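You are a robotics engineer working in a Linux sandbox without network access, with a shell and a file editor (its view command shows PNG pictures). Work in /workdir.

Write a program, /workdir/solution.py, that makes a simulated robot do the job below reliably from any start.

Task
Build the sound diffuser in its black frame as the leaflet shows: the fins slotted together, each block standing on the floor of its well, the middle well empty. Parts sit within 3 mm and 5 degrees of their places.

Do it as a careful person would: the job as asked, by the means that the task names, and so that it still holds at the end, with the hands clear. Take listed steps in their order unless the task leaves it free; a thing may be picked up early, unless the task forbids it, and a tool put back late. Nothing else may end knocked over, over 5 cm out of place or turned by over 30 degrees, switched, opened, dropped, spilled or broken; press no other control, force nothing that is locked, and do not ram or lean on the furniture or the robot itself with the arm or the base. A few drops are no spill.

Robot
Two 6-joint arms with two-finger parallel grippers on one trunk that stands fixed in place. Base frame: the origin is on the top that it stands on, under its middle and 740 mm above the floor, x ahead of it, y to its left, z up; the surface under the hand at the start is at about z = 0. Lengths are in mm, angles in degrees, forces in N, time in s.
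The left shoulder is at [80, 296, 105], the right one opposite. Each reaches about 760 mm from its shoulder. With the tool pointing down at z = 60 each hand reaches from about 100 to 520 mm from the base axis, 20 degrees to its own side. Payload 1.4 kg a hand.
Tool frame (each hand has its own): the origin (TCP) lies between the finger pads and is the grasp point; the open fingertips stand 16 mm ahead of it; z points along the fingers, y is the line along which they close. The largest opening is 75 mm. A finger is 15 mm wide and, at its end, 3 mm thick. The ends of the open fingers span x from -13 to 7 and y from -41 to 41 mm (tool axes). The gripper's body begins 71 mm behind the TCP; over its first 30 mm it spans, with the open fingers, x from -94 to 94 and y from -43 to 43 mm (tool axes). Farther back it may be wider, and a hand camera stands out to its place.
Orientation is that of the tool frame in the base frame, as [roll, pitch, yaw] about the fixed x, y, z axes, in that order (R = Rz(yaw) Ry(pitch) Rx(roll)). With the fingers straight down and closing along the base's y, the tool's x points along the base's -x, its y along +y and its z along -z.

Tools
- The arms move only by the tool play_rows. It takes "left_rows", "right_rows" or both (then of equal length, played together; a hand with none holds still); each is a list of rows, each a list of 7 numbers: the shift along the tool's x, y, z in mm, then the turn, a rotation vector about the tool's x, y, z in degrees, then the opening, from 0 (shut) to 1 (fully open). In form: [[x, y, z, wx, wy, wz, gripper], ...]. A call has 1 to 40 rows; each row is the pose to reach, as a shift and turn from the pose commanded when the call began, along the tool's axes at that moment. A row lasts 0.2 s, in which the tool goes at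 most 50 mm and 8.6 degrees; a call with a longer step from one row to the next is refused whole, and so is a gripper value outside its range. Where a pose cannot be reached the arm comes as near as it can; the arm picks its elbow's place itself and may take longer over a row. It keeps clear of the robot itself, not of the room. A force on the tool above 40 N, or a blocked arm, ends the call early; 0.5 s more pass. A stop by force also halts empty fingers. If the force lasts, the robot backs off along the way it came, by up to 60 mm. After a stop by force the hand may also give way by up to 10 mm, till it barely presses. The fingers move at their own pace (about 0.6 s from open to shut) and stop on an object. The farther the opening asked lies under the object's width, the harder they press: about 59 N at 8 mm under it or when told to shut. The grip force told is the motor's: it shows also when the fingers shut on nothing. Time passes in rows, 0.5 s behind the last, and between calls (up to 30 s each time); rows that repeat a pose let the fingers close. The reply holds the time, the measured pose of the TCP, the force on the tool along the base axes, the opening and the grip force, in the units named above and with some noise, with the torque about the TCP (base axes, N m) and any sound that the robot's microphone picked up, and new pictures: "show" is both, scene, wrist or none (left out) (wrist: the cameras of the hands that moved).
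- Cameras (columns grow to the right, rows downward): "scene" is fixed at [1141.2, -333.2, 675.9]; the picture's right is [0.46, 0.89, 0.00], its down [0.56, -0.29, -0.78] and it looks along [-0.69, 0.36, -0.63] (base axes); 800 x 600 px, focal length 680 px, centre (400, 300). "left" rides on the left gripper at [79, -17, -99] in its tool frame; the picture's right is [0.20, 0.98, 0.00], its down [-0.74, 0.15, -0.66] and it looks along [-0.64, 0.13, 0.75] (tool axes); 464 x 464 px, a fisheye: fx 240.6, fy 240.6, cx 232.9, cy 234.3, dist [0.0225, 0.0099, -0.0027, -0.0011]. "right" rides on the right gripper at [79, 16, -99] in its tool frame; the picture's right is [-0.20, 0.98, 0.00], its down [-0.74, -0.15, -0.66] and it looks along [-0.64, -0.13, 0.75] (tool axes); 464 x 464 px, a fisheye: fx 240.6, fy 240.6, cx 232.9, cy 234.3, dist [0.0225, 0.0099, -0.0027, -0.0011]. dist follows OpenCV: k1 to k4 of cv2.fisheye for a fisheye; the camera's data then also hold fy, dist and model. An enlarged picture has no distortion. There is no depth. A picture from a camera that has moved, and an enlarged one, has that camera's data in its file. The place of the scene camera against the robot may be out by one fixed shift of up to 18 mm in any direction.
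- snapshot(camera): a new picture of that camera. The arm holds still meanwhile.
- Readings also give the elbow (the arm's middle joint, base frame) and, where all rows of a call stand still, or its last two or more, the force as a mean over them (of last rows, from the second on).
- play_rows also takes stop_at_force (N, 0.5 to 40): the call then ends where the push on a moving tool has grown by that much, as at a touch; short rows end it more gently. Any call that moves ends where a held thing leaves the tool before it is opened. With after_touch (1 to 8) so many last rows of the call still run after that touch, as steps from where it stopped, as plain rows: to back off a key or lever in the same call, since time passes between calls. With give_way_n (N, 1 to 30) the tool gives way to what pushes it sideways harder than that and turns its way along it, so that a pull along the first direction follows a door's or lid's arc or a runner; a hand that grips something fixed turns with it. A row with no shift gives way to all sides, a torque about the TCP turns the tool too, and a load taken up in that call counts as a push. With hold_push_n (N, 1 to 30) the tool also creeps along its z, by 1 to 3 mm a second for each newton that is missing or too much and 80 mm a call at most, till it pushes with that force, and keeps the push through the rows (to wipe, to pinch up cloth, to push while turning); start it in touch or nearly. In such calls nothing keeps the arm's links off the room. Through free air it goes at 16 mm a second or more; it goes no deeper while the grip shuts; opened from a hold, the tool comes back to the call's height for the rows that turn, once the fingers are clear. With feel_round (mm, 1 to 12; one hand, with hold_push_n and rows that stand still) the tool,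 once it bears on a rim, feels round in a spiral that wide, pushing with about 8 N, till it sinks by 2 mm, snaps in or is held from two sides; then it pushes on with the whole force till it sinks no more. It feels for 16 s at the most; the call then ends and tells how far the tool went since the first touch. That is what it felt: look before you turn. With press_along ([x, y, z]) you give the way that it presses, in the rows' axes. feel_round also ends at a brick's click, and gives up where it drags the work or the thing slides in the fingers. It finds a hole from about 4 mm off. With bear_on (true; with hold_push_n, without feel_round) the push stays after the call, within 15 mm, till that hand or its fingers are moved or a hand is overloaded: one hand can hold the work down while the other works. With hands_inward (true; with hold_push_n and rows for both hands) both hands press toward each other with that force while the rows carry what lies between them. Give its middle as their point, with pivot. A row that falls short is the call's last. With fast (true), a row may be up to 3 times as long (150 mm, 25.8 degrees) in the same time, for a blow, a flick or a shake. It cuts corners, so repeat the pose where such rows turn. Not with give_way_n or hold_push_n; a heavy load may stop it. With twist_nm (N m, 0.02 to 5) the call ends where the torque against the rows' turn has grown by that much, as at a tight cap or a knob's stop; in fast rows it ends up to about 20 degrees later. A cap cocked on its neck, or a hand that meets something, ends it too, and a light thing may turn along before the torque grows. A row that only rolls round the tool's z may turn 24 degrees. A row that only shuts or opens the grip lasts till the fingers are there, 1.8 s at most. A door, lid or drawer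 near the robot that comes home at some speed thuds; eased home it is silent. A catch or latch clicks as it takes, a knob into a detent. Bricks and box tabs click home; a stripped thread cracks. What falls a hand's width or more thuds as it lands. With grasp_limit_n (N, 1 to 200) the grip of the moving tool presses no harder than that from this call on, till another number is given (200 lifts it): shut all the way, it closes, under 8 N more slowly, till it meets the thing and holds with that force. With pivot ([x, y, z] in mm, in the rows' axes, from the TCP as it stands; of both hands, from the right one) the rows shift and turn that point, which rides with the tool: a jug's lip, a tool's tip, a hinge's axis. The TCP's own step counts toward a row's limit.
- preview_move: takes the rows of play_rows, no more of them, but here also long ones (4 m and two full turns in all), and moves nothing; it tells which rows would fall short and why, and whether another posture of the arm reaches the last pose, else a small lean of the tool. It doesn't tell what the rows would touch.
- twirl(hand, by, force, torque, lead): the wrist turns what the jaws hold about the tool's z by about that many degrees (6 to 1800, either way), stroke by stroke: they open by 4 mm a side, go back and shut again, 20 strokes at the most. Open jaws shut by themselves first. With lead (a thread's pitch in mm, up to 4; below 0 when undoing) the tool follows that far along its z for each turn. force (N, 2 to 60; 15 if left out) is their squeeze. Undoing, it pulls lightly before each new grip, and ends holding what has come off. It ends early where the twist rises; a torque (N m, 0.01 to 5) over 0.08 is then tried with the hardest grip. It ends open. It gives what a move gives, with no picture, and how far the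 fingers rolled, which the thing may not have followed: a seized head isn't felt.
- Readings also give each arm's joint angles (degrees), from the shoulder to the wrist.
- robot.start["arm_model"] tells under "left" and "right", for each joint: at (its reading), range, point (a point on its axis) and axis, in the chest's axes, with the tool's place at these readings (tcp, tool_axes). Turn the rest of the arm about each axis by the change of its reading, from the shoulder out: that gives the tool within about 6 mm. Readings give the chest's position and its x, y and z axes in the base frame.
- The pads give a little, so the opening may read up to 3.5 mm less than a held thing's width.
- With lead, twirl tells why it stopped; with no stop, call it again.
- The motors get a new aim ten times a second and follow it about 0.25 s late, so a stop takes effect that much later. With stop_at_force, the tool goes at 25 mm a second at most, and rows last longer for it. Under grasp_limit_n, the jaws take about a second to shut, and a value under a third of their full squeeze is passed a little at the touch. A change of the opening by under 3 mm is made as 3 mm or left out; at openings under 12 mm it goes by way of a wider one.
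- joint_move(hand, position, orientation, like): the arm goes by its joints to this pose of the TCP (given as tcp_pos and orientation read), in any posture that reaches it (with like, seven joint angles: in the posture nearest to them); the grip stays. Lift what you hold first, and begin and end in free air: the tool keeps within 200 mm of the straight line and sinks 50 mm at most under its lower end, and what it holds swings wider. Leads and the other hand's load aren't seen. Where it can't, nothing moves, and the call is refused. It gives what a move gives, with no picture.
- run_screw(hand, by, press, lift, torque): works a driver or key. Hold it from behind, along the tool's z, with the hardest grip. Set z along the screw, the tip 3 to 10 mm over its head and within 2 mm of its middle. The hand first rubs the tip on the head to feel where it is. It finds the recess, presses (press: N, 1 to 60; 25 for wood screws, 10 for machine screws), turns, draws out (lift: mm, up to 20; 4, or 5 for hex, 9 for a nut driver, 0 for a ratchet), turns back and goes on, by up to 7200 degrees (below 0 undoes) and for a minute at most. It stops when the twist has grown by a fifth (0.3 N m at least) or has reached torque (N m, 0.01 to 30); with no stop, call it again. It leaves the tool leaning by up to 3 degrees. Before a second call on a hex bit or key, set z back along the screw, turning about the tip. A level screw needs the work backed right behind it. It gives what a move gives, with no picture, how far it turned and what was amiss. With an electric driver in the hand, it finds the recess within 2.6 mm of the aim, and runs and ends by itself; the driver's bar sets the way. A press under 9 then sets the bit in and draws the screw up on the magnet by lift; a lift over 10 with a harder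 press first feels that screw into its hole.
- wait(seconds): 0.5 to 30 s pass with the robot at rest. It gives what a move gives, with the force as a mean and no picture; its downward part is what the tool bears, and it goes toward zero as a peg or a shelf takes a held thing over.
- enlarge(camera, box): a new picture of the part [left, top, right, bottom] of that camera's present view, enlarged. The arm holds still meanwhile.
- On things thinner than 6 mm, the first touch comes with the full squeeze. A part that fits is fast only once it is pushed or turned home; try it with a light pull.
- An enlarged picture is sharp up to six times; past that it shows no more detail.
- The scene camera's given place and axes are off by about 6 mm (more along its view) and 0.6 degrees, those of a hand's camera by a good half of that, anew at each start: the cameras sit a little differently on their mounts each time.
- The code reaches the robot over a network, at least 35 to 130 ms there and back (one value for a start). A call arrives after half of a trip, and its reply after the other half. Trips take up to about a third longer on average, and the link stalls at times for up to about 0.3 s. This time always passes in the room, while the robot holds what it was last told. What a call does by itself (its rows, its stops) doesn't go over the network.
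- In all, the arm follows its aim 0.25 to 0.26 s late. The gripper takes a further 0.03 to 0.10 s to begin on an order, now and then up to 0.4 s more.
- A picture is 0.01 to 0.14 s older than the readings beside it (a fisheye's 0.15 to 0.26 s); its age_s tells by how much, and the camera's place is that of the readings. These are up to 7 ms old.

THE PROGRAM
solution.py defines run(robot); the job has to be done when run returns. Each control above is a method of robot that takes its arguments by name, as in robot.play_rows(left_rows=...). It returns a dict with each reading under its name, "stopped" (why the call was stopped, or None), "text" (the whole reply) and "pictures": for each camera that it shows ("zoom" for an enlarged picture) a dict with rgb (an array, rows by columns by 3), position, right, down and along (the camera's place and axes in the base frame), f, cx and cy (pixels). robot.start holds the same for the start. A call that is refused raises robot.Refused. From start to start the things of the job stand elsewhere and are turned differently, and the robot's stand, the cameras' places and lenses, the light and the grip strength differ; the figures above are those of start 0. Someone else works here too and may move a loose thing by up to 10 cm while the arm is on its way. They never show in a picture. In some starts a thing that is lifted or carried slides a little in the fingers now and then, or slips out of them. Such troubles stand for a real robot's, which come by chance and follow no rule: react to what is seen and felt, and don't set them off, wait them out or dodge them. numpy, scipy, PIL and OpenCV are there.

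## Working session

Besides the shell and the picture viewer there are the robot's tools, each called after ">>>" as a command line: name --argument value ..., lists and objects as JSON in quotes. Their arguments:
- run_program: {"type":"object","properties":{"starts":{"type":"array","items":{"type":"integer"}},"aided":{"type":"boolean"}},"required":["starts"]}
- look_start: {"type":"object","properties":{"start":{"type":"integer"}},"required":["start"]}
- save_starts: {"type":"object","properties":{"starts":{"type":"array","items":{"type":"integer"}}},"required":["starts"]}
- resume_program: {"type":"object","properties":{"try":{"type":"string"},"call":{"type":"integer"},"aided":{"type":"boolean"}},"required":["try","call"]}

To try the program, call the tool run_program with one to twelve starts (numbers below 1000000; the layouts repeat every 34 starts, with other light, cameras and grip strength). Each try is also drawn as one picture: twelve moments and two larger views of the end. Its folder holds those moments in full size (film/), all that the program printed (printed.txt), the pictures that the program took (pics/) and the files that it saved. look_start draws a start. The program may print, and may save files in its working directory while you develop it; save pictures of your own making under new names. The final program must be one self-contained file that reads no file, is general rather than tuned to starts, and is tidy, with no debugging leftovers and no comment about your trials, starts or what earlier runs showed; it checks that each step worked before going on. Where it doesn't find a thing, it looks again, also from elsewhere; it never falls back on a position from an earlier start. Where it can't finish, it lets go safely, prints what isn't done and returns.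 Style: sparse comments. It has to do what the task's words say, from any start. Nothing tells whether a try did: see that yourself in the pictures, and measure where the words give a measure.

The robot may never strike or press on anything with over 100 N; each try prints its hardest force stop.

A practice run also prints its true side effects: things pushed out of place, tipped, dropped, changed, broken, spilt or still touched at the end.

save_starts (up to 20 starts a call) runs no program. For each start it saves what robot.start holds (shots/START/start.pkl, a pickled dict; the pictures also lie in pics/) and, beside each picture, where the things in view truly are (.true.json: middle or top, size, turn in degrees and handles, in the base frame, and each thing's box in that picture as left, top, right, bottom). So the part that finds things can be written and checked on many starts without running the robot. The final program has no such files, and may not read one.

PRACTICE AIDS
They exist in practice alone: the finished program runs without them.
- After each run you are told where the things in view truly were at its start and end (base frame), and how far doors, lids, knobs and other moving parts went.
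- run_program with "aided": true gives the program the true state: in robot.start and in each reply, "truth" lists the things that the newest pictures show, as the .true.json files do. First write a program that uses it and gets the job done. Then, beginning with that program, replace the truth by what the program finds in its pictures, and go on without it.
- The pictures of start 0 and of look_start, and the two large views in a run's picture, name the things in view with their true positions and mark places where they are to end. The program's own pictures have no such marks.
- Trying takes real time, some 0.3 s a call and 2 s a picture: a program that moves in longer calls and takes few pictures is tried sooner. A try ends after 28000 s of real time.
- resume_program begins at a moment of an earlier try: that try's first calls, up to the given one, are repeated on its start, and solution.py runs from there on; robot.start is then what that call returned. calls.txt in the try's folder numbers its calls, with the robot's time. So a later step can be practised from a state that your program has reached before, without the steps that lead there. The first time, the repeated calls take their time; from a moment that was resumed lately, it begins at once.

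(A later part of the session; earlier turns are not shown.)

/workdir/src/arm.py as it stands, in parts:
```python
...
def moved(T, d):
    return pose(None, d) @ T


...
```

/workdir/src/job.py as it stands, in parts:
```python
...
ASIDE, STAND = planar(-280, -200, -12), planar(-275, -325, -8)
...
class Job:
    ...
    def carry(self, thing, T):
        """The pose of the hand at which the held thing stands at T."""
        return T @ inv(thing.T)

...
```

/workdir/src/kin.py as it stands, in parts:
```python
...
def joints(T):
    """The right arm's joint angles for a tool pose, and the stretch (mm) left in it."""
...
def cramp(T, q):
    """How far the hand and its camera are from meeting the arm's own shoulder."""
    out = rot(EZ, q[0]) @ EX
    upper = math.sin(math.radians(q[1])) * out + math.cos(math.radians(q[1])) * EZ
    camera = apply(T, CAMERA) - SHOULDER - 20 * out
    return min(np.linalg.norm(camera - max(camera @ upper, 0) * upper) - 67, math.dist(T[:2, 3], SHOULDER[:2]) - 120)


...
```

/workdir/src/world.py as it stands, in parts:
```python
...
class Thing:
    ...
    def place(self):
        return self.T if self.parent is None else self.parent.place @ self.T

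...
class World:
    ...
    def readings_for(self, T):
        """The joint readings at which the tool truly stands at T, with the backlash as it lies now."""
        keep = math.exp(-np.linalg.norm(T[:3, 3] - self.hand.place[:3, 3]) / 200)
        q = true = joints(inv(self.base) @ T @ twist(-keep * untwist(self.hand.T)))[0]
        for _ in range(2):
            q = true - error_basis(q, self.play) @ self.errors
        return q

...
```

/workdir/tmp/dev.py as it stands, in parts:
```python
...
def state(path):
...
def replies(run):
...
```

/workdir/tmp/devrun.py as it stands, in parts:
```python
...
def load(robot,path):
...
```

```bash
cd /workdir && cat src/shapes.py src/view.py src/world.py
```

```text
PITCH, FLOOR, RIM, FIN_HEIGHT, BLOCK = 41.0, 18.0, 36.0, 34.0, 36.0
FRAME_SIZE = (225.0, 143.0)
RACK_SIZE = (100.0, 230.0)
RACK_FLOOR, RACK_TOP = 5.0, 14.0
HEIGHT = {'maple': 50.0, 'bamboo': 68.0, 'padauk': 86.0, 'walnut': 104.0}
LENGTH = {'long': 210.0, 'short': 128.0}
TONE = {'table': (0, 0, 0), 'black': (-0.75, 0.27, -0.01), 'fin': (-0.23, 0.84, 0.07), 'maple': (0.2, 0.53, 0.04),
        'bamboo': (-0.25, 1.37, 0.26), 'padauk': (-0.55, 1.35, -0.23), 'walnut': (-0.78, 0.8, -0.03),
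        'paper': (0.45, 0.3, 0.0)}
MATERIALS = list(TONE) + ['hand']


class Solid:
    """A convex body: its corners, its face planes (n.p <= d) and its edges."""

    def __init__(self, corners):
        self.corners = np.array(corners, float)
        eq = np.unique(np.round(ConvexHull(self.corners).equations, 6), axis=0)
        self.n, self.d = eq[:, :3], -eq[:, 3]
        on = (np.abs(self.corners @ self.n.T - self.d) < 1e-3).astype(int)
        i, j = np.nonzero(np.triu(on @ on.T >= 2, 1))
        self.edges = np.stack([self.corners[i], self.corners[j]], 1)


def box(xs, ys, zs):
    return Solid([(x, y, z) for x in xs for y in ys for z in zs])


def tooth(a, b, foot, end, across, along_x=True, cut=(1.5, 1.5)):
    """A strip from a to b whose free end has chamfered corners."""
    back = math.copysign(1, foot - end)
    outline = {(a, foot), (b, foot), (a, end + back * cut[0]), (a + cut[0], end),
               (b, end + back * cut[1]), (b - cut[1], end)}
    return Solid([(u, v, z) if along_x else (v, u, z) for u, z in outline for v in across])


def spans(half, wells, slot=4.5):
    """The stretches between the slots of a row of wells."""
    cuts = [(i - (wells - 2) / 2) * PITCH for i in range(wells - 1)]
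    return list(zip([-half] + [c + slot / 2 for c in cuts], [c - slot / 2 for c in cuts] + [half]))


def frame_solids():
    x, y = FRAME_SIZE[0] / 2, FRAME_SIZE[1] / 2
    solids = [box((-x, x), (-y, y), (0, FLOOR))]
    for s in (-1, 1):
        solids += [box((-x, x), (s * (y - 7), s * y), (FLOOR, RIM)), box((s * (x - 7), s * x), (7 - y, y - 7), (FLOOR, RIM))]
        solids += [tooth(a, b, FLOOR, RIM, (s * (y - 12), s * (y - 7))) for a, b in spans(x - 7, 5)]
        solids += [tooth(a, b, FLOOR, RIM, (s * (x - 12), s * (x - 7)), False) for a, b in spans(y - 12, 3)]
    return solids


def fin_solids(kind):
    half, mid = LENGTH[kind] / 2, FIN_HEIGHT / 2
    wells, spine, end = (5, 0, FIN_HEIGHT) if kind == 'long' else (3, FIN_HEIGHT, 0)
    return [box((-half, half), (-2, 2), (spine, mid))] + [tooth(a, b, mid, end, (-2, 2)) for a, b in spans(half, wells)]


RACK_SLOTS = [(k - 2.5) * 38.0 for k in range(6)]


def rack_solids():
    x, y = RACK_SIZE[0] / 2, RACK_SIZE[1] / 2
    bars = zip([-y] + [s + 2.5 for s in RACK_SLOTS], [s - 2.5 for s in RACK_SLOTS] + [y])
    return [box((-x, x), (-y, y), (0, RACK_FLOOR))] + [box((-x, x), ys, (RACK_FLOOR, RACK_TOP)) for ys in bars]


def hand_solids(gap, grow=0.0):
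    """Fingers and body in the tool frame."""
    solids = [box((-96 - grow, 10 + grow), (-46 - grow, 46 + grow), (-170, -66 + grow))]
    for s in (-1, 1):
        for levels in (((16, -5, 3), (5, -13, 5), (-18, -23, 10)), ((-18, -23, 10), (-42, -48, 18)),
                       ((-42, -48, 18), (-58, -94, 24), (-71, -94, 24))):
            solids.append(Solid([(x, s * y, z + grow * (z > 10)) for z, back, thick in levels
                                 for x in (back - grow, 7 + grow) for y in (gap / 2 - grow, gap / 2 + thick + grow)]))
    return solids


def tip_solids(gap):
    return [Solid([(x, s * (gap / 2 + y), z) for z, back, thick in ((16, -5, 2.75), (-6, -24, 6.65))
                   for x in (back, 6) for y in (0, thick)]) for s in (-1, 1)]


SHAPES = {'frame': frame_solids(), 'rack': rack_solids(), 'long': fin_solids('long'), 'short': fin_solids('short'),
          'leaflet': [box((-210, 210), (0, 4), (0, 297))], **{kind: [box((-18, 18), (-18, 18), (0, h))] for kind, h in HEIGHT.items()}}
MATERIAL = {'frame': 'black', 'rack': 'fin', 'long': 'fin', 'short': 'fin', 'leaflet': 'paper', **{kind: kind for kind in HEIGHT}}
def tones(rgb):
    """Log brightness, warmth and greenness; a colour cast only shifts them."""
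    r, g, b = np.moveaxis(np.log(np.asarray(rgb, np.float32) + 8), -1, 0)
    return np.stack([(r + g + b) / 3, r - b, g - (r + b) / 2], -1)


TONES = np.array(list(TONE.values()) + [TONE['black']])


class View:
    """A picture with its lens and its camera pose T."""

    def __init__(self, pic):
        self.rgb = cv2.GaussianBlur(np.asarray(pic['rgb'], np.float32), (0, 0), 0.7)
        u, _, vt = np.linalg.svd(np.stack([pic['right'], pic['down'], pic['along']], 1))
        self.T = pose(u @ vt, pic['position'])
        self.f, self.centre = float(pic['f']), np.array([pic['cx'], pic['cy']]) - 0.5
        self.dist = pic.get('dist')
        self.size = np.array(self.rgb.shape[1::-1])

    def bent(self, angle):
        return angle * (1 + sum(k * angle ** (2 * i + 2) for i, k in enumerate(self.dist)))

    def project(self, P):
        C = apply(inv(self.T), P)
        if self.dist is None:
            return self.centre + self.f * C[..., :2] / np.maximum(C[..., 2:], 1e-3)
        r = np.hypot(C[..., 0], C[..., 1]) + 1e-9
        angle = np.minimum(np.arctan2(r, C[..., 2]), 1.5)
        return self.centre + self.f * C[..., :2] * (self.bent(angle) / r)[..., None]

    def rays(self, uv):
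        xy = (np.asarray(uv, float) - self.centre) / self.f
        r = np.linalg.norm(xy, axis=-1, keepdims=True) + 1e-9
        angle = np.arctan(r)
        if self.dist is not None:
            angle = r
            for _ in range(5):
                angle = angle * r / self.bent(angle)
        return np.concatenate([xy / r * np.sin(angle), np.cos(angle)], -1) @ self.T[:3, :3].T

    def shows(self, uv, border=3):
        ok = ((uv > border) & (uv < self.size - 1 - border)).all(-1)
        if self.dist is not None:
            ok &= np.linalg.norm(uv - self.centre, axis=-1) < 1.1 * self.f - border
        return ok

    def sample(self, uv):
        return cv2.remap(self.rgb, np.float32(uv[..., 0]), np.float32(uv[..., 1]), cv2.INTER_LINEAR,
                         borderMode=cv2.BORDER_REPLICATE)


def cast(origin, dirs, bodies):
    """For each ray: the index of the body and solid that it meets first, the distance and the face's plane."""
    best = np.full(len(dirs), 1e5)
    hit = np.full((len(dirs), 2), -1)
    plane = np.tile([0.0, 0, 1, 0], (len(dirs), 1))
    for b, (T, solids, _) in enumerate(bodies):
        o, local = apply(inv(T), origin), dirs @ T[:3, :3]
        for s, solid in enumerate(solids):
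            to = solid.corners - o
            to /= np.linalg.norm(to, axis=1, keepdims=True)
            mid = to.mean(0)
            idx = np.nonzero(local @ mid >= (to @ mid).min() - 1e-9 if (to @ mid).min() > 0 else best > 0)[0]
            if not len(idx):
                continue
            slope = local[idx] @ solid.n.T + 1e-12
            t = (solid.d - solid.n @ o) / slope
            enter = np.where(slope < 0, t, -1e9)
            face, near = enter.argmax(1), enter.max(1)
            ok = (near < np.where(slope > 0, t, 1e9).min(1)) & (near > 0) & (near < best[idx])
            idx, face = idx[ok], face[ok]
            best[idx], hit[idx] = near[ok], (b, s)
            n = solid.n[face] @ T[:3, :3].T
            plane[idx] = np.column_stack([n, solid.d[face] + n @ T[:3, 3]])
    return hit, best, plane


class Edges:
    """Points on the visible edges of some bodies, and how much the picture looks like an edge beside each."""

    def __init__(self, view, bodies, wanted, reach, spacing=4.0):
        P, along, owner = [], [], []
        for b in wanted:
            T, solids, _ = bodies[b]
            E = apply(T, np.concatenate([s.edges for s in solids]))
            which = np.concatenate([[i] * len(s.edges) for i, s in enumerate(solids)])
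            d = E[:, 1] - E[:, 0]
            px = np.linalg.norm(np.diff(view.project(E), axis=1)[:, 0], axis=1)
            count = np.minimum(px / spacing, np.linalg.norm(d, axis=1) / 1.5).astype(int)
            k = np.repeat(np.arange(len(E)), count)
            at = (np.arange(len(k)) - np.repeat(np.cumsum(count) - count, count) + 0.5) / count[k]
            P.append(E[k, 0] + d[k] * at[:, None])
            along.append(d[k] / np.linalg.norm(d[k], axis=1, keepdims=True))
            owner.append(np.column_stack([np.full(len(k), b), which[k]]))
        P, along, owner = map(np.concatenate, (P, along, owner))
        uv = view.project(P)
        keep = view.shows(uv, 5)
        P, along, owner, uv = P[keep], along[keep], owner[keep], uv[keep]
        t = view.project(P + 0.1 * along) - uv
        t /= np.linalg.norm(t, axis=1, keepdims=True) + 1e-12
        n = np.column_stack([-t[:, 1], t[:, 0]])
        material = np.array([MATERIALS.index(m) for _, _, m in bodies] + [0])
        (h0, _, f0), (h1, _, f1) = (cast(view.T[:3, 3], view.rays(uv + s * n), bodies) for s in (-1.6, 1.6))
        m0, m1 = material[h0[:, 0]], material[h1[:, 0]]
        own = [(h == owner).all(1) & (np.abs((f[:, :3] * P).sum(1) - f[:, 3]) < 0.01) for h, f in ((h0, f0), (h1, f1))]
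        alike = (m0 == m1) & ((f0[:, :3] * f1[:, :3]).sum(1) > 0.9)
        keep = (own[0] | own[1]) & ~alike & (np.maximum(m0, m1) < MATERIALS.index('hand'))
        self.P, self.body, self.uv, self.n = P[keep], owner[keep, 0], uv[keep], n[keep]
        self.outline = (m0 != m1)[keep]
        self.reach = reach
        self.slope = np.stack([((view.project(self.P + 0.05 * e) - self.uv) * self.n).sum(1) / 0.05 for e in np.eye(3)], 1)
        self.score = self.offset = np.zeros((0, 2 * reach + 1))
        if keep.any():
            self.measure(view, t[keep], (TONES[m1] - TONES[m0])[keep])

    def measure(self, view, t, step):
        s = np.arange(-self.reach - 3, self.reach + 4)
        line = self.uv[:, None] + s[:, None] * self.n[:, None]
        rgb = np.mean([view.sample(line + k * t[:, None]) for k in (-2, -1, 0, 1, 2)], 0)
        rise = np.linalg.norm(rgb[:, 2:] - rgb[:, :-2], axis=2)
        a, b, c = rise[:, 1:-3], rise[:, 2:-2], rise[:, 3:-1]
        peak = (b > a) & (b >= c) & view.shows(line[:, 3:-3])
        self.offset = s[3:-3] + np.where(peak, 0.5 * (a - c) / np.minimum(a - 2 * b + c, -1e-6), 0)
        tone = tones(rgb)
        change = (tone[:, 5:-1] - tone[:, 1:-5]) * (0.45, 1, 1.5)
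        want = step * (0.45, 1, 1.5)
        match = (change * want[:, None]).sum(2) / ((want ** 2).sum(1)[:, None] + 1e-6)
        contrast = b / (rgb[:, 3:-3].mean(2) + 25)
        self.score = peak * np.where(self.outline[:, None], np.clip(match * 1.5, 0, 1) * contrast / (contrast + 0.05),
                                     0.6 * contrast ** 2 / (contrast ** 2 + 0.12 ** 2))

    def nearest(self, expect, width):
        """The best edge near the expected offsets: its offset and its weight."""
        w = self.score * np.exp(-0.5 * ((self.offset - expect[:, None]) / np.reshape(width, (-1, 1))) ** 2)
        k = w.argmax(1)
        rows = np.arange(len(k))
        return self.offset[rows, k], w[rows, k]

    def shifts(self):
        """Pixels across each edge for a twist (mm, radians about the base origin) of its body."""
        return np.column_stack([self.slope, np.cross(self.P, self.slope)])


def twist(d):
    return pose(Rotation.from_rotvec(d[3:]).as_matrix(), d[:3])


def about(p):
    """Maps a twist about the point p to the same twist about the base origin."""
    A = np.eye(6)
    A[:3, 3:] = np.cross(p, np.eye(3)).T
    return A


def spread(T, mm, degrees):
    """Covariance of a twist about the base origin, from sigmas along the axes of the pose T."""
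    A = about(T[:3, 3]) @ np.kron(np.eye(2), T[:3, :3])
    return A @ np.diag(np.r_[np.ones(3) * mm, np.ones(3) * np.radians(degrees)] ** 2 + 1e-12) @ A.T


def search(edges, J, start, root, rng):
    """Best parameters for edges that lie J.z off, by a population that narrows down on the picture's edges."""
    reach = edges.reach
    pick = rng.permutation(len(J))[:350]
    J, score = J[pick], np.pad(edges.score[pick], ((0, 0), (1, 1)))
    rows = np.arange(len(J))[:, None]
    Z = start + rng.standard_normal((1500, J.shape[1])) @ root.T
    width = max(reach / 8, 1.5)
    while True:
        table = np.zeros_like(score)
        for k in range(-int(2 * width), int(2 * width) + 1):
            table = np.maximum(table, np.roll(score, k, 1) * math.exp(-0.5 * (k / width) ** 2))
        table[:, [0, -1]] = 0
        for _ in range(2):
            at = np.clip(np.rint(J @ Z.T).astype(int) + reach + 1, 0, 2 * reach + 2)
            value = table[rows, at].mean(0) - 0.002 * (Z ** 2).sum(1)
            Z = Z[np.argsort(-value)[:60]]
            step = np.linalg.cholesky(np.linalg.inv(J.T @ J / len(J) / (0.7 * width) ** 2 + 4 * np.linalg.inv(root @ root.T)))
            Z = np.vstack([Z, np.repeat(Z, 14, 0) + rng.standard_normal((840, J.shape[1])) @ step.T])
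        if width <= 1.5:
            return Z[:60]
        width = max(width / 1.6, 1.5)


def settle(edges, J, z, base, widths):
    """Weighted least squares on the nearest edges; z is whitened, so its prior is the unit ball."""
    for width in widths:
        offset, w = edges.nearest(J @ (z - base), width)
        w = w * min(1.0, 120 / (w.sum() + 1e-9)) / (0.8 * width) ** 2
        info = (J.T * w) @ J
        z = np.linalg.solve(info + np.eye(len(z)), (J.T * w) @ (offset + J @ base))
    return z, info, edges.nearest(J @ (z - base), 1.2)[1]


class Fit:
    """The rigid move D of the moving bodies that lays the edges of the wanted ones on those of the picture."""

    def __init__(self, view, bodies, wanted, moving, cov):
        rng = np.random.default_rng(0)
        pivot = np.mean([bodies[b][0][:3, 3] for b in wanted], 0)
        back = np.linalg.inv(about(pivot))
        L = np.linalg.cholesky(back @ cov @ back.T + 1e-10 * np.eye(6))
        z, root = np.zeros(6), 1.4 * np.eye(6)
        self.D, self.quality, self.count, self.info = np.eye(4), 0.0, 0, np.zeros((6, 6))
        edges = Edges(view, bodies, wanted, 1)
        for turn in range(4):
            if len(edges.P) < 8:
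                return
            J = edges.shifts() @ about(pivot) @ L
            reach = int(np.clip(2.6 * np.percentile(np.linalg.norm(J @ root, axis=1), 75), 4, 70))
            moved = [(self.D @ T if b in moving else T, s, m) for b, (T, s, m) in enumerate(bodies)]
            edges = Edges(view, moved, wanted, reach)
            if len(edges.P) < 8:
                return
            J, base = edges.shifts() @ about(pivot) @ L, z
            starts = [z]
            if reach > 5:
                starts += list(base + search(edges, J, np.zeros(6), root, rng)[:48:6])
            tries = [settle(edges, J, s, base, (2.5, 1.8, 1.2, 1.0)) for s in starts]
            z, info, w = max(tries, key=lambda t: t[2].mean() - 0.002 * t[0] @ t[0])
            self.D = pose(None, pivot) @ twist(L @ z) @ pose(None, -pivot)
            moved_px = np.abs(J @ (z - base)).mean()
            root = np.linalg.cholesky(np.linalg.inv(J.T @ J / len(J) / (0.5 + 0.08 * moved_px) ** 2 + np.eye(6)))
            if moved_px < 1.0 and reach < 12:
                break
        self.quality, self.count, self.edges, self.weights = float(w.mean()), len(w), edges, w
        self.sigmas = float(np.linalg.norm(z))
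        W = np.linalg.inv(about(pivot) @ L)
        self.info, self.pull = W.T @ info @ W, W.T @ z
def adjoint(T):
    return about(T[:3, 3]) @ np.kron(np.eye(2), T[:3, :3])


def planar(x, y, yaw=0.0, z=0.0):
    return pose(rot(EZ, yaw), (x, y, z))


def yaw_of(T):
    return math.degrees(math.atan2(T[1, 0], T[0, 0]))


def untwist(T):
    return np.r_[T[:3, 3], np.radians(rotvec(T[:3, :3]))]


def variances(mm, degrees):
    return np.r_[np.ones(3) * mm, np.ones(3) * np.radians(degrees)] ** 2


def error_basis(q, play):
    """How far each joint truly stands from its reading: per offset, per give under weight and per backlash."""
    T, axes, points = chain(q)
    masses = [((points[1] + points[2]) / 2, 1.5), ((points[2] + points[3]) / 2, 1.0), (points[3], 0.45),
              (points[4], 0.4), (apply(T, (-44, 0, -100)), 0.7)]
    torque = [sum(m * np.cross(p - points[i], -0.00981 * EZ) @ axes[i] for p, m in masses[max(i - 1, 0):]) for i in range(6)]
    return np.hstack([np.eye(6), np.diag(torque)[:, 1:], np.diag(-play)[:, [0, 4]]])


class Thing:
    """Something rigid at T in its parent's frame, or in the base frame if it has none."""

    def __init__(self, kind, T, parent=None):
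        self.kind, self.T, self.parent, self.slot = kind, T, parent, None

    @property
    def place(self):
        return self.T if self.parent is None else self.parent.place @ self.T

    def rides_on(self, other):
        return self is other or self.parent is not None and self.parent.rides_on(other)


class World:
    """A Kalman filter over the arm's errors, the hand camera's mount and the places of all things."""

    WANDER = variances(1.1, 0.22)
    BIAS = 0.3

    def __init__(self, reading, mount):
        self.errors = np.r_[np.zeros(6), 0.03, 0.3, 0, 0, 0, 0.14, 0.07]
        self.P = np.diag(np.r_[0.01, 1.5, 2.5, 2, 1.5, 2, 0.1, 0.35, 0.5, 0.4, 0.4, 0.05, 0.05] ** 2)
        self.nodes, self.things, self.spare = [], [], []
        self.reading, self.gap = reading, 75.0
        self.q, self.play = joints(reading)[0], np.zeros(6)
        self.stand = self.add('stand', planar(*SHOULDER[:2]), None, (0, 0, 6), (0.7, 0.9, 0))
        self.flange = Thing('flange', reading, self.stand)
        self.hand = self.add('hand', np.eye(4), self.flange, 0.9, 0.18)
        self.camera = self.add('camera', mount, self.hand, (3, 3, 5), 0.3)
        self.follow(reading)

    def add(self, kind, T, parent, mm, degrees):
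        thing = Thing(kind, T, parent)
        if not self.spare:
            self.spare.append(slice(len(self.P), len(self.P) + 6))
            self.P = np.pad(self.P, (0, 6))
        thing.slot = self.spare.pop()
        self.nodes.append(thing)
        if kind in SHAPES:
            self.things.append(thing)
        self.put(thing, T, parent, mm, degrees)
        return thing

    def remove(self, thing):
        self.things.remove(thing)
        self.nodes.remove(thing)
        self.spare.append(thing.slot)

    def put(self, thing, T, parent, mm, degrees):
        """Give a thing a new place, with sigmas along its own axes."""
        thing.T, thing.parent = T, parent
        self.P[thing.slot] = self.P[:, thing.slot] = 0
        self.loosen(thing, mm, degrees)

    def leave(self, thing, T, mm, degrees):
        """The hand has left a thing on the table at T, so the thing shares the hand's error."""
        self.put(thing, T, None, 0, 0)
        share = np.diag([1, 1, 0, 0, 0, 1]) @ adjoint(inv(T)) @ self.jacobian(self.hand)
        self.P[thing.slot] = share @ self.P
        self.P[:, thing.slot] = self.P @ share.T
        self.loosen(thing, (mm, mm, 0), (0, 0, degrees))

    def loosen(self, thing, mm, degrees):
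        self.P[thing.slot, thing.slot] += np.diag(variances(mm, degrees))

    def pass_by(self, q):
        self.play = np.clip(self.play + (q - self.q) / 0.14, -1, 1)
        self.q = q

    def follow(self, reading):
        """Take in a new reading of the tool's pose."""
        step = inv(self.reading) @ reading
        way = np.linalg.norm(step[:3, 3]) + 3 * np.linalg.norm(rotvec(step[:3, :3]))
        keep, s = math.exp(-way / 200 - 0.05 * min(way / 3, 1)), self.hand.slot
        self.hand.T = twist(keep * untwist(self.hand.T))
        self.P[s] *= keep
        self.P[:, s] *= keep
        self.P[s, s] += (1 - keep ** 2) * np.diag(self.WANDER)
        self.reading = reading
        self.pass_by(joints(reading)[0])
        self.basis = error_basis(self.q, self.play)
        self.place_flange()

    def place_flange(self):
        T, axes, points = chain(self.q + self.basis @ self.errors)
        self.base = self.stand.T @ planar(*-SHOULDER[:2])
        self.flange.T = planar(*-SHOULDER[:2]) @ T
        self.arm_jacobian = adjoint(self.base) @ np.radians(np.vstack([np.cross(points, axes).T, axes.T])) @ self.basis

    def readings_for(self, T):
        """The joint readings at which the tool truly stands at T, with the backlash as it lies now."""
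        keep = math.exp(-np.linalg.norm(T[:3, 3] - self.hand.place[:3, 3]) / 200)
        q = true = joints(inv(self.base) @ T @ twist(-keep * untwist(self.hand.T)))[0]
        for _ in range(2):
            q = true - error_basis(q, self.play) @ self.errors
        return q

    def jacobian(self, thing):
        J = np.zeros((6, len(self.P)))
        while thing is not None:
            if thing is self.flange:
                J[:, :len(self.errors)] = self.arm_jacobian
            else:
                J[:, thing.slot] = adjoint(thing.place)
            thing = thing.parent
        return J

    def shift(self, x):
        self.errors = self.errors + x[:len(self.errors)]
        for node in self.nodes:
            node.T = node.T @ twist(x[node.slot])
        self.place_flange()

    def view(self, pic):
        view = View(pic)
        view.T = self.camera.place
        return view

    def bodies(self, things=None):
        return [(t.place, SHAPES[t.kind], MATERIAL[t.kind]) for t in (self.things if things is None else things)] + [
            (self.hand.place, hand_solids(self.gap, 1.0), 'hand')]

    def noise(self, view, T, solids):
        """What it does to a fit that a body's edges all lie a part of a pixel off."""
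        corners = apply(T, np.concatenate([s.corners for s in solids]))
        ray = corners.mean(0) - view.T[:3, 3]
        far, size = np.linalg.norm(ray), np.linalg.norm(corners.std(0))
        mm = self.BIAS * far / view.f
        axes = np.linalg.svd(ray[None])[2].T
        return spread(pose(axes, corners.mean(0)), (mm * far / size, mm, mm), math.degrees(mm / size))

    def fit(self, view, thing, alone=False, doubt=None):
        """Fit a thing, with what rides on it, to the picture. The belief stays as it is."""
        view.T = self.camera.place
        if thing is self.hand:
            bodies, moving, wanted = [(thing.place, tip_solids(self.gap), 'black')], [0], [0]
        else:
            bodies = self.bodies()
            moving = [i for i, t in enumerate(self.things) if t.rides_on(thing)]
            wanted = [self.things.index(thing)] if alone else moving
        H = self.jacobian(thing) - self.jacobian(self.camera)
        noise = self.noise(view, *bodies[wanted[0]][:2])
        S = H @ self.P @ H.T + noise
        if doubt is not None:
            S = S + spread(thing.place, *doubt)
        fit = Fit(view, bodies, wanted, moving, S)
        fit.thing, fit.noise, fit.doubt = thing, noise, doubt
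        return fit

    def believe(self, fit):
        thing, I = fit.thing, np.eye(6)
        if fit.doubt is not None:
            self.loosen(thing, *fit.doubt)
        seen = inv(self.camera.place) @ fit.D @ thing.place
        blur = adjoint(fit.D @ thing.place).T @ np.linalg.inv(I + fit.info @ fit.noise)
        info, pull = blur @ fit.info @ adjoint(fit.D @ thing.place), blur @ fit.pull
        done = np.zeros(len(self.P))
        for _ in range(4):
            H = adjoint(inv(thing.place)) @ (self.jacobian(thing) - self.jacobian(self.camera))
            gain = self.P @ H.T @ np.linalg.inv(I + info @ H @ self.P @ H.T)
            miss = untwist(inv(thing.place) @ self.camera.place @ seen)
            step = gain @ (pull + info @ (miss + H @ done)) - done
            self.shift(step)
            done += step
        self.P = self.P - gain @ info @ H @ self.P
        self.P = (self.P + self.P.T) / 2

    def locate(self, view, thing, least, alone=False):
        """Take in a thing whose place so far was only a guess."""
        fit = self.fit(view, thing, alone)
        fit.doubt = (60, 60, 0), (0, 0, 10)
        return self.accept(view, fit, least)

    def observe(self, view, thing, least=0.25, doubt=None, alone=False):
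        """Take in what a picture shows of a thing. With a doubt, it may have moved by so much, if that fits better."""
        fit = self.fit(view, thing, alone)
        if doubt is not None:
            fit = max(fit, self.fit(view, thing, alone, doubt), key=lambda f: f.quality - 0.03 * (f.doubt is not None))
        return self.accept(view, fit, least)

    def accept(self, view, fit, least):
        good = fit.quality > least and fit.count >= 12
        if good:
            self.believe(fit)
        view.T = self.camera.place
        return good
```

```bash
cd /workdir && cat src/find.py src/space.py; echo ------; cat tmp/devrun.py; echo ------; cat tmp/exp9.py; echo -----; cat tmp/dev.py; echo -----; cat build.sh tmp/ctx.sh tmp/last.sh
```

```text
BOX_EDGES = np.array([s for s in np.ndindex(3, 3, 3) if s.count(1) == 1]) - 1


def covered(view, bodies):
    """Which pixels show one of these bodies."""
    w, h = view.size // 3
    uv = (np.stack(np.meshgrid(np.arange(w), np.arange(h)), -1).reshape(-1, 2) + 0.5) * view.size / (w, h) - 0.5
    hit = cast(view.T[:3, 3], view.rays(uv), bodies)[0][:, 0] >= 0
    mask = np.float32(hit | ~view.shows(uv, 0)).reshape(h, w)
    return cv2.resize(mask, tuple(view.size)) > 0.4


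def likeness(view):
    """For each material, how likely each pixel shows it. Tones count from the table's, the bluest thing in sight."""
    tone = tones(view.rgb)
    lit = tone[tone[..., 0] > 3.8]
    tone = tone - np.median(lit[lit[:, 1] < np.percentile(lit[:, 1], 8) + 0.08], 0)
    odds = {m: np.exp(-0.5 * (((tone - t) / (0.38, 0.07 + 0.07 * t[1], 0.035 + 0.12 * abs(t[2]))) ** 2).sum(2))
            for m, t in TONE.items()}
    total = sum(odds.values()) + 0.01
    return {m: np.float32(odd / total) for m, odd in odds.items()}


def lookup(view, image, P):
    uv = np.rint(view.project(P)).astype(int)
    return image[np.clip(uv[..., 1], 0, image.shape[0] - 1), np.clip(uv[..., 0], 0, image.shape[1] - 1)]


def spot(view, like, hidden, size, band, area):
    """Places (score, x, y, yaw) on the table where a box of this size fills an outline of its colour."""
    half = np.array(size) / 2
    like = np.where(hidden, np.float32(0.4), like)
    centres = np.array([(x, y, half[2]) for x in np.arange(*area[:2], band) for y in np.arange(*area[2:], band)])
    centres = centres[lookup(view, cv2.blur(like * ~hidden, (5, 5)), centres) > 0.35]
    points = BOX_EDGES[:, None] + (BOX_EDGES == 0)[:, None] * np.array([-0.75, -0.25, 0.25, 0.75])[:, None]
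    found = []
    step = 90 / math.ceil(max(half[:2]) * 1.6 / band)
    for yaw in np.arange(0, 90 if size[0] == size[1] else 180, step):
        R = rot(EZ, yaw)
        eye = (view.T[:3, 3] - centres) @ R
        outline = (eye[:, None] * BOX_EDGES > half).sum(2) == 1
        inner, outer = (lookup(view, like, centres[:, None, None] + (points * h) @ R.T).mean(2)
                        for h in (np.maximum(half - band, 0), half + band))
        score = ((inner - 0.7 * outer) * outline).sum(1) / np.maximum(outline.sum(1), 1)
        found += [(s, *c[:2], yaw) for s, c in zip(score, centres) if s > 0.25]
    best = []
    for f in sorted(found, reverse=True):
        if all(math.dist(f[1:3], b[1:3]) > max(min(half[:2]), 15) for b in best):
            best.append(f)
    return best


def spot_leaflet(view, like):
    """The score and pose of the leaning leaflet, by the white border along its foot and up its sides."""
    lean = pose(rot(EX, -30))
    border = np.array([(x, 0, 0, 0, 0, 1) for x in range(-180, 181, 40)] + [(210 * s, 0, z, -s, 0, 0) for s in (-1, 1) for z in (15, 35, 55)])
    feet = np.array([(x, y, 0) for x in range(400, 850, 6) for y in range(0, 300, 4)])
    best = []
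    for yaw in range(-40, 41, 2):
        inner, outer = (lookup(view, like, feet[:, None] + apply(planar(0, 0, yaw) @ lean, border[:, :3] + d * border[:, 3:])) for d in (5, -6))
        score = (inner - outer).mean(1)
        best.append((score.max(), planar(*feet[score.argmax(), :2], yaw) @ lean))
    return max(best, key=lambda b: b[0])
def frame_bounds():
    x, y = FRAME_SIZE[0] / 2, FRAME_SIZE[1] / 2
    return [((-x, -y, 0), (x, y, FLOOR)), ((-x, -y, 0), (x, 12 - y, RIM)), ((-x, y - 12, 0), (x, y, RIM)),
            ((-x, -y, 0), (12 - x, y, RIM)), ((x - 12, -y, 0), (x, y, RIM))]


def extent(kind):
    corners = np.concatenate([s.corners for s in SHAPES[kind]])
    return corners.min(0), corners.max(0)


BOUNDS = {kind: np.array(frame_bounds() if kind == 'frame' else [extent(kind)]) for kind in SHAPES}
ROBOT = [(np.eye(4), np.array(b)) for b in (((-50, -50, 0), (50, 50, 900)), ((-20, 235, 0), (135, 370, 400)))]


@functools.cache
def hand_points(gap):
    """Balls (x, y, z, radius) in the tool frame that outline the fingers, the hand's body and the camera."""
    points = []
    for z in (16, 11, 5, -3, -10, -18, -26, -34, -42, -50, -58, -68):
        back, thick = (np.interp(-z, (-16, -5, 18, 42, 58), v) for v in ((-5, -13, -23, -48, -94), (3, 5, 10, 18, 24)))
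        points += [(x, s * y, z, 0) for x in np.linspace(back, 6, 3 - int(back / 20)) for y in (gap / 2, gap / 2 + thick) for s in (-1, 1)]
    points += [(x, y, z, 8) for x in np.linspace(-88, 2, 6) for y in np.linspace(-38, 38, 5) for z in (-76, -110, -150)
               if z == -76 or x in (-88, 2) or abs(y) == 38]
    points += [(*CAMERA, 18.5), (60, 12, -112, 12), (40, 8, -124, 12), (20, 4, -136, 12), (-44, 0, -175, 45)]
    return np.array(points, float)


@functools.cache
def shell(kind):
    """Points on the box round a thing."""
    low, high = extent(kind)
    grid = np.stack(np.meshgrid(*(np.linspace(a, b, 2 + int((b - a) / 14)) for a, b in zip(low, high))), -1).reshape(-1, 3)
    return grid[(np.isclose(grid, low) | np.isclose(grid, high)).any(1)]


def balls(points):
    return np.pad(points, ((0, 0), (0, 1)))


def swept(poses, shape):
    return np.vstack([np.column_stack([apply(T, shape[:, :3]), shape[:, 3]]) for T in poses] or [shape[:0]])


def room(poses, shape, things, table=True):
    """The least distance between a shape of balls, taken through these poses, and the things or the table."""
    cloud = swept(poses, shape)
    P, radius = cloud[:, :3], cloud[:, 3]
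    least = (P[:, 2] - radius).min() if table else 100.0
    for T, (low, high) in ROBOT + [(t.place, b) for t in things for b in BOUNDS[t.kind]]:
        over = np.abs(apply(inv(T), P) - (low + high) / 2) - (high - low) / 2
        least = min(least, (np.linalg.norm(np.maximum(over, 0), axis=1) + np.minimum(over.max(1), 0) - radius).min())
    return least
------

import pickle,time,traceback,os
np.set_printoptions(precision=2,suppress=True,linewidth=200)
_log=open('log.txt','w',buffering=1)
def log(*a): print(*a,file=_log)
def draw(view,bodies,name,sc=2):
    e=Edges(view,bodies,range(len(bodies)-1),3,4) if len(bodies)>1 else None
    im=(255*(view.rgb[:,:,::-1]/255.)**.75).astype(np.uint8);im=cv2.resize(im,None,fx=sc,fy=sc,interpolation=cv2.INTER_CUBIC)
    if e and len(e.P):
        for u,k in zip(e.uv,e.nearest(np.zeros(len(e.P)),1.2)[1]): cv2.circle(im,tuple(np.int32(((u+.5)*sc-.5)*16)),16,(0,255,0) if k>.25 else (0,0,255),-1,cv2.LINE_AA,4)
    cv2.imwrite(name+'.jpg',im)
_rec=open('replies.pkl','wb')
def record(n,name,k,r):
    r=dict(r);r['pictures']={c:{**p,'rgb':cv2.imencode('.png',np.asarray(p['rgb'],np.uint8))[1]} for c,p in (r.get('pictures') or {}).items() if c!='left'}
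    pickle.dump((n,name,k,r),_rec);_rec.flush()
def where(e): return ' '.join(f'{f.name}:{f.lineno}' for f in traceback.extract_tb(e.__traceback__)[-5:])
class Counter:
    """counts calls, logs them"""
    def __init__(s,robot,n=0): s.robot,s.n,s.start,s.Refused=robot,n,robot.start,robot.Refused;s.last=robot.start;record(n,'start',{},robot.start)
    def __getattr__(s,name):
        def call(**k):
            flush()
            r=getattr(s.robot,name)(**k);s.n+=1;s.last=r;record(s.n,name,k,r)
            if 'show' not in k and 'right_ft_force' in r:
                log(f"#{s.n} t{r.get('t',0):.0f} {name} {len(k.get('right_rows',[]))} {[(a,b) for a,b in k.items() if 'rows' not in a] or ''} F",np.array(r['right_ft_force']),'gap',r['right_finger_gap'],r['right_gripper_force'],r['stopped'] or '',*[l for l in r['text'].split('\n') if 'sound' in l.lower() or 'heard' in l.lower()])
            return r
        return call
_pending=[];_J=[]
def flush():
    while _pending:
        n,v,w=_pending.pop();v.T=w.camera.place
        if DRAW: draw(v,w.bodies(),f'v{n:03d}')
DRAW=True
import collections
_look=Arm.look
def look(self):
    v=_look(self);_pending.append((self.robot.n,v,self.world));log(f'#{self.robot.n} look at',self.place[:3,3]);return v
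Arm.look=look
_fit=World.fit
def fit(self,view,thing,*a,**k):
    f=_fit(self,view,thing,*a,**k)
    log(f'     fit {thing.kind} q{f.quality:.2f} n{f.count}',apply(f.D,thing.place[:3,3])-thing.place[:3,3],rotvec(f.D[:3,:3]));return f
World.fit=fit
_line=Arm.line
def line(self,*poses,**k):
    ok=_line(self,*poses,**k);log('     line to',poses[-1][:3,3],'miss',self.place[:3,3]-poses[-1][:3,3],rotvec(self.place[:3,:3]@poses[-1][:3,:3].T));return ok
Arm.line=line
def save(job,name=''):
    flush();r=job.arm.robot;job.arm.robot=None
    state={k:v for k,v in job.__dict__.items()}
    def plain(o,seen):
        if isinstance(o,tuple): return tuple(plain(v,seen) for v in o)
        if isinstance(o,(Thing,World,Arm,View)):
            if id(o) not in seen: seen[id(o)]=d={'__c':type(o).__name__};d.update({k:plain(v,seen) for k,v in o.__dict__.items()})
            return seen[id(o)]
        if isinstance(o,list): return [plain(v,seen) for v in o]
        if isinstance(o,dict): return {k:plain(v,seen) for k,v in o.items()}
        return o
    pickle.dump(plain(state,{}),open(f'state{r.n:03d}.pkl','wb'));job.arm.robot=r;log(f'=== saved {r.n} {name}')
def load(robot,path):
    def build(o,seen):
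        if isinstance(o,dict) and '__c' in o:
            if id(o) not in seen:
                seen[id(o)]=x=object.__new__(globals()[o['__c']]);x.__dict__.update({k:build(v,seen) for k,v in o.items() if k!='__c'})
            return seen[id(o)]
        if isinstance(o,(list,tuple)): return type(o)([build(v,seen) for v in o])
        if isinstance(o,dict): return {k:build(v,seen) for k,v in o.items()}
        return o
    job=object.__new__(Job);job.__dict__.update(build(pickle.load(open('/workdir/runs/'+path,'rb')),{}))
    job.arm.robot=Counter(robot,int(path[-7:-4]));return job
def run(robot):
    t=time.time()
    try: main(robot)
    except Exception as e: log('!!! END',repr(e),where(e));print('END',repr(e),where(e))
    flush();log('real',time.time()-t,'cpu',time.process_time())
_watch=Job.watch
def rel(job,fin):
    if not _J: return
    D=job.off_seat(fin,_J[-1])
    if fin.kind in LENGTH:
        h=LENGTH[fin.kind]/2;log('   REL near',apply(D,(-h,0,0))+(h,0,0),'far',apply(D,(h,0,0))-(h,0,0),'roll',rotvec(D[:3,:3])[0].round(2))
    else:
        w=rotvec(D[:3,:3]@rot(EZ,-90*round(yaw_of(D)/90)));log('   REL',D[:3,3],w)
def watch(self,thing):
    rel(self,thing);r=_watch(self,thing);rel(self,thing);return r
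Job.watch=watch

_fill=Job.fill
def fill(self,kind,seat):
    _J.append(seat);log(f'=== fill {kind} {seat[:2,3]}');_fill(self,kind,seat);save(self,'in')
Job.fill=fill
_survey=Job.survey
def survey(self):
    _survey(self);log('=== survey',collections.Counter(t.kind for t in self.world.things).most_common(),self.world.errors[:6]);save(self,'survey')
Job.survey=survey
_aside=Job.set_aside
def set_aside(self,b,c):
    p=b.place[:2,3];_aside(self,b,c);log('=== aside',b.kind,p,b.place[:2,3])
Job.set_aside=set_aside
------
def recover(self,trouble):
    log('!!! TROUBLE',trouble,where(trouble));log(self.arm.reply['text'][:300].replace('\n',' | ') if self.arm.reply['stopped'] else '');print('trouble at',self.arm.robot.n,trouble);save(self,'trouble')
    self.arm.robot.snapshot(camera='scene')
    held=[t for t in self.world.things if t.parent is self.world.hand]
    if held and self.world.gap>1.5: raise Trouble('holding')
    for t in held: self.world.remove(t)
    self.arm.grip(40,grasp_limit_n=200)
    self.survey();self.arm.robot.snapshot(camera='scene')
    if any(self.missing(k) for k,_ in SEATS): raise Trouble('lost')
Job.recover=recover
def main(robot):
    job=Job(Counter(robot));job.work();job.arm.look();log('=== DONE')
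-----
import json,pickle,os,sys,glob
for _f in ('kin','shapes','view','world','find','space','arm','job'): exec(compile(open(f'/workdir/src/{_f}.py').read(),_f+'.py','exec'))
np.set_printoptions(precision=2,suppress=True,linewidth=200)
def loadpic(f):
    j=json.load(open(f+'.json'));j['rgb']=cv2.imread(f+'.png')[:,:,::-1];return j
def body(kind,T): return (T,SHAPES[kind],MATERIAL[kind])
def draw(view,e,sc=2,g=0.7,w=None):
    im=(255*(view.rgb[:,:,::-1]/255.)**g).astype(np.uint8);im=cv2.resize(im,None,fx=sc,fy=sc,interpolation=cv2.INTER_CUBIC)
    if w is None: w=e.nearest(np.zeros(len(e.P)),1.2)[1]
    for u,k in zip(e.uv,w): cv2.circle(im,tuple(np.int32(((u+.5)*sc-.5)*16)),16,(0,255,0) if k>.25 else (0,0,255),-1,cv2.LINE_AA,4)
    return im
def fitcam(view,bodies,wanted,reaches=(30,20,12,6,4,3),extra=None):
    for reach in reaches:
        e=Edges(view,bodies,wanted,reach);c=e.P.mean(0)
        J=np.column_stack([e.slope,np.cross(e.P-c,e.slope)]);d=np.zeros(6)
        for wd in (reach/1.5,reach/2,reach/3,reach/3):
            o,w=e.nearest(J@d,wd)
            d=np.linalg.solve((J.T*w)@J+np.diag([1e-2]*3+[1e2]*3),(J.T*w)@o)
        view.T=inv(pose(None,c)@twist(d)@pose(None,-c))@view.T
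    e=Edges(view,bodies,wanted,4);o,w=e.nearest(np.zeros(len(e.P)),1.5)
    return e,np.sqrt((w*o*o).sum()/w.sum()),w.mean()
def rd(r): return pose(Rotation.from_euler('xyz',r['right_orientation'],degrees=True).as_matrix(),r['right_tcp_pos'])
def truth(s):
    T={}
    for c in ('scene','left','right'):
        j=json.load(open(f'/workdir/shots/{s%34}/pics/000_{c}.true.json'))
        for t in (j if isinstance(j,list) else j.get('things',j)): T[(t['name'],round(t['centre'][0]),round(t['centre'][1]))]=t
    return list(T.values())
def overlay(view,bodies,sc=1.5,g=.75):
    return draw(view,Edges(view,bodies,range(len(bodies)-1),3,4),sc,g)
def state(path):
    def build(o,seen):
        if isinstance(o,dict) and '__c' in o:
            if id(o) not in seen:
                seen[id(o)]=x=object.__new__(globals()[o['__c']]);x.__dict__.update({k:build(v,seen) for k,v in o.items() if k!='__c'})
            return seen[id(o)]
        if isinstance(o,(list,tuple)): return type(o)([build(v,seen) for v in o])
        if isinstance(o,dict): return {k:build(v,seen) for k,v in o.items()}
        return o
    job=object.__new__(Job);job.__dict__.update(build(pickle.load(open('/workdir/runs/'+path,'rb')),{}));return job
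def replies(run):
    out=[]
    with open(f'/workdir/runs/{run}/replies.pkl','rb') as f:
        while True:
            try: n,name,k,r=pickle.load(f)
            except EOFError: return out
            for p in r['pictures'].values(): p['rgb']=cv2.imdecode(p['rgb'],1)
            out.append((n,name,k,r))
-----
#!/bin/bash
cd /workdir; rm -f solution.py
for f in kin shapes view world find space arm job; do [ $f != kin ] && printf '\n\n' >> solution.py; cat src/$f.py >> solution.py; done
cat /dev/null "$@" >> solution.py; python -m py_compile solution.py
#!/bin/bash
# ctx.sh run [n]: n log lines before each trouble
grep -v "^ *File\|^    [a-z~^]\|^  *[~^]\|^$\|^Trace\|^During" /workdir/runs/$1/log.txt | grep -B${2:-8} "!!!" | cut -c1-170 | sed 's/  */ /g'
#!/bin/bash
# last.sh [n] : log of the n-th last run
d=$(ls -d /workdir/runs/* | tail -${1:-1} | head -1); echo $d; cut -c1-150 $d/log.txt
```

```bash
cd /workdir && for s in 1 2 3 4; do echo "== $s"; tmp/ctx.sh 025_start$s 5 | tail -14; ls runs/025_start$s/*.pkl; done
```

```text
== 1
 line to [592.17 41.95 79.96] miss [ 0.98 -4.86 -4.64] [-0.34 0.75 -0.32]
#29 t59 play_rows 20 F [0.3 1.3 1.8] gap 3.0 59.5 
#30 look at [ 404.12 -328.04 56.53]
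 fit long q0.56 n21 [ 0.08 0.4 -0.76] [ 0.09 0.33 -0.03]
 fit long q0.56 n21 [ 0.7 0.07 -1.98] [ 0.17 0.91 -0.12]
!!! TROUBLE a pose is out of reach
runs/025_start1/replies.pkl
runs/025_start1/state009.pkl
runs/025_start1/state030.pkl
== 2
--
 line to [ 394.85 -270.45 53.8 ] miss [-1.04 -0.38 -0.86] [ 0.04 -0.01 -0.2 ]
#26 t57 play_rows 1 F [0.8 0.6 2.3] gap 35.0 55.4 
#27 t58 play_rows 2 F [ 0.4 0.4 -2.8] gap 35.0 55.9 
 line to [ 393.83 -271.4 76.83] miss [-0.34 -0.46 0.71] [-0.06 0.29 -0.09]
#28 t60 play_rows 7 F [-0.4 -0.3 -0.7] gap 0.0 42.6 stopped in row 5 (right hand): the held thing left the tool; the commanded pose is now the measured one
!!! TROUBLE stopped in row 5 (right hand): the held thing left the tool; the commanded pose is now the measured one
--
#76 t153 play_rows 4 F [-7.8 -6. -1. ] gap 24.2 0.0 
 line to [614.8 41.85 33.71] miss [-1.77 3.15 3.02] [ 0.18 -0.18 0.34]
#77 t154 play_rows 1 F [0.1 0.4 1.4] gap 3.1 55.8 
#78 t155 play_rows 5 F [ 6.8 6.2 -0.8] gap 3.1 56.0 
 line to [593.55 42.26 86.39] miss [ 2.42 -3.69 -5.54] [-0.43 0.51 -0.07]
!!! TROUBLE a pose is out of reach
runs/025_start2/replies.pkl
runs/025_start2/state009.pkl
runs/025_start2/state011.pkl
runs/025_start2/state021.pkl
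runs/025_start2/state028.pkl
runs/025_start2/state038.pkl
runs/025_start2/state078.pkl
== 3
#46 t92 play_rows 4 F [-10.3 -7.9 -1.5] gap 24.4 0.1 
 line to [613.54 42.49 32.95] miss [1.58 2.13 3.41] [ 0.27 -0.28 -0.02]
#47 t93 play_rows 1 F [0.9 1. 1.6] gap 3.1 58.9 
#48 t94 play_rows 5 F [3.9 2.8 0. ] gap 3.9 0.2 
 line to [595.88 43.46 86.53] miss [ 2.1 -2.88 -4.14] [ 0.04 0.29 -0.25]
!!! TROUBLE a pose is out of reach
runs/025_start3/replies.pkl
runs/025_start3/state009.pkl
runs/025_start3/state048.pkl
== 4
#26 t51 play_rows 4 F [-11.4 -7.8 -0.7] gap 24.5 0.0 
 line to [614.73 37.21 33.06] miss [-0.38 0.4 1.64] [-0.06 -0.16 -0.08]
#27 t52 play_rows 1 F [-0.8 -0.4 1.9] gap 3.1 54.4 
#28 t54 play_rows 5 F [-1.3 -2. -3.4] gap 3.1 54.0 
 line to [594.49 37.6 85.18] miss [-0.49 -3.34 -7.07] [-0.55 0.72 0.17]
!!! TROUBLE a pose is out of reach
runs/025_start4/replies.pkl
runs/025_start4/state009.pkl
runs/025_start4/state028.pkl
```

```bash
cd /workdir && cat > tmp/t40.py <<'E'
exec(open('/workdir/tmp/dev.py').read())
for p in ('025_start1/state030.pkl','025_start2/state078.pkl','025_start3/state048.pkl','025_start4/state028.pkl'):
    job=state(p);w=job.world
    fin=[t for t in w.things if t.parent is w.hand][0]
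    stand=job.rack.place@STAND
    print(p,w.errors[:6],job.rack.place[:3,3])
    for z in (30,-1):
        T=job.carry(fin,moved(stand,(0,0,z)));q=w.readings_for(T);print(z,T[:3,3],q,joints(T),cramp(T,q))
E
python tmp/t40.py; grep -n "#4[4-8] " runs/025_start3/log.txt | cut -c1-200; python - <<'E'
exec(open('/workdir/tmp/dev.py').read())
for n,name,k,r in replies('025_start3'):
    if n in (48,): print(r['text'][:900])
E
```

```text
025_start1/state030.pkl [ 0.    0.19 -2.39 -2.53  0.05 -0.22] [776.34 -16.01   0.  ]
30 [ 404.39 -329.48   58.79] [ -3.67 -12.3  145.96  -1.31  92.95   2.66] (array([ -3.76, -12.19, 144.05,  -2.81,  93.  ,   2.42]), 298.99211621621055) 139.11259935817804
-1 [ 404.39 -329.48   27.79] [ -3.67  -7.19 150.46 -10.83  92.96   2.66] (array([ -3.76,  -7.24, 148.53, -12.24,  93.  ,   2.42]), 317.43096908031885) 148.06756548338487
025_start2/state078.pkl [-0.    0.14 -0.99 -0.64 -0.98 -0.11] [762.   -15.48   0.  ]
30 [ 390.59 -327.18   60.23] [ -3.04 -15.56 147.54  -3.14  94.74   3.03] (array([ -3.22, -16.38, 147.3 ,  -2.76,  93.73,   2.93]), 312.3385443437721) 126.08241415859152
-1 [ 390.59 -327.18   29.23] [ -3.04 -10.28 152.25 -13.04  94.73   3.03] (array([ -3.22, -11.24, 152.  , -12.59,  93.73,   2.93]), 331.9245090060848) 135.7039050903182
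025_start3/state048.pkl [ 0.   -0.23 -0.54  1.74 -0.88  1.82] [751.98 -12.82   0.  ]
30 [ 387.4  -329.22   61.23] [ -4.31 -17.27 148.59  -6.    92.88   0.27] (array([ -4.06, -17.71, 148.47,  -3.39,  92.57,   1.96]), 317.1659733724541) 122.73785349528023
-1 [ 387.4  -329.22   30.23] [ -4.25 -11.92 153.37 -16.06  92.93   0.31] (array([ -4.06, -12.47, 153.23, -13.39,  92.57,   1.96]), 337.0787518817249) 132.61707161468325
025_start4/state028.pkl [-0.    0.04 -1.23  1.14 -0.47 -2.45] [757.77 -20.06   0.  ]
30 [ 385.7  -330.02   59.68] [ -3.74 -17.27 148.77  -4.28  93.93   5.13] (array([ -3.87, -17.66, 148.44,  -2.84,  93.45,   2.69]), 317.0453036897184) 121.70722964429811
-1 [ 385.7  -330.02   28.68] [ -3.74 -12.09 153.59 -14.23  93.93   5.14] (array([ -3.87, -12.42, 153.19, -12.84,  93.45,   2.69]), 336.94321044211813) 131.70016303087039
135:#44 t89 play_rows 2  F [-9.9 -8.  -1. ] gap 24.4 0.1 
137:#45 look at [599.12  43.93  44.4 ]
140:#46 t92 play_rows 4  F [-10.3  -7.9  -1.5] gap 24.4 0.1 
142:#47 t93 play_rows 1  F [0.9 1.  1.6] gap 3.1 58.9 
143:#48 t94 play_rows 5  F [3.9 2.8 0. ] gap 3.9 0.2 
t: 94.5
left_tcp_pos: [359.2, 320.1, 398.1]
left_orientation: [-179.8, 54.6, -179.5]
left_ft_force: [0.3, 0.7, 0.3]
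left_ft_torque: [0.01, 0.03, 0.05]
left_finger_gap: 75.0
left_gripper_force: 0.1
left_joint angles: [-5.9, -7.5, 0.0, 56.2, 76.8, 85.4, -3.2]
left_elbow: [46.1, 297.9, 367.0]
right_tcp_pos: [603.5, 41.7, 89.0]
right_orientation: [-179.8, 54.1, -179.0]
right_ft_force: [3.9, 2.8, 0.0]
right_ft_torque: [-0.01, -0.02, -0.01]
right_finger_gap: 3.9
right_gripper_force: 0.2
right_joint angles: [38.1, 59.4, 0.0, 36.9, 36.0, 119.4, 24.0]
right_elbow: [254.9, -147.9, 239.1]
right joints allow a turn about the tool's z of: [90.0, -140.0]
chest position: [0.0, -0.1, 105.1]
chest axes: [[1.0, 0.0, 0.0], [0.0, 1.0, 0.0], [0.0, 0.0, 1.0]]
```

```bash
cd /workdir && python - <<'E'
import pickle
s=pickle.load(open('shots/0/start.pkl','rb'))
for j in s['arm_model']['right']['joints'] if isinstance(s['arm_model']['right'],dict) and 'joints' in s['arm_model']['right'] else [s['arm_model']['right']]: print(j)
E
grep -l preview_move tmp/*.py; ls runs | tail -30; grep -h -i "own\|itself" runs/02[0-4]*/log.txt | cut -c1-260 | head -20
```

```text
{'at': [0.47, 26.02, 0.0, 73.6, 81.45, 89.38, 0.64], 'range': [[-148.0, 173.0], [-88.0, 118.0], [0.0, 0.0], [2.0, 175.0], [-88.0, 88.0], [2.0, 178.0], [-118.0, 118.0]], 'point': [[60.0, -300.0, -40.9], [80.0, -299.8, 0.0], [80.0, -299.8, 0.0], [195.8, -298.9, 237.3], [447.4, -296.8, 255.5], [485.5, -296.5, 180.8], [445.3, -296.5, 146.2]], 'axis': [[0.0, 0.0, 1.0], [-0.0082, 1.0, 0.0], [0.0, 0.0, 0.0], [-0.0082, 1.0, 0.0], [-0.0082, 1.0, 0.0], [-0.9998, -0.0082, 0.0185], [-0.0186, 0.0106, -0.9998]], 'slides': [False, False, False, False, False, False, False], 'tcp': [398.9, -295.0, 16.1], 'tool_axes': [[-0.9998, 0.0029, 0.0187], [0.0031, 0.9999, 0.0105], [-0.0186, 0.0106, -0.9998]]}
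tmp/exp11.py
011_start0
011_start17
011_start18
011_start21
011_start5
011_start9
012_start0
012_start3
013_start17
014_start3
015_start3
016_start0
017_start0
018_start0
019_start0
020_start0
021_start1
021_start2
021_start3
021_start5
022_start1
023_start1
023_start2
023_start3
023_start4
024_start1
025_start1
025_start2
025_start3
025_start4
    a, b = self.posture(up[-1]), self.posture(down[0])
```

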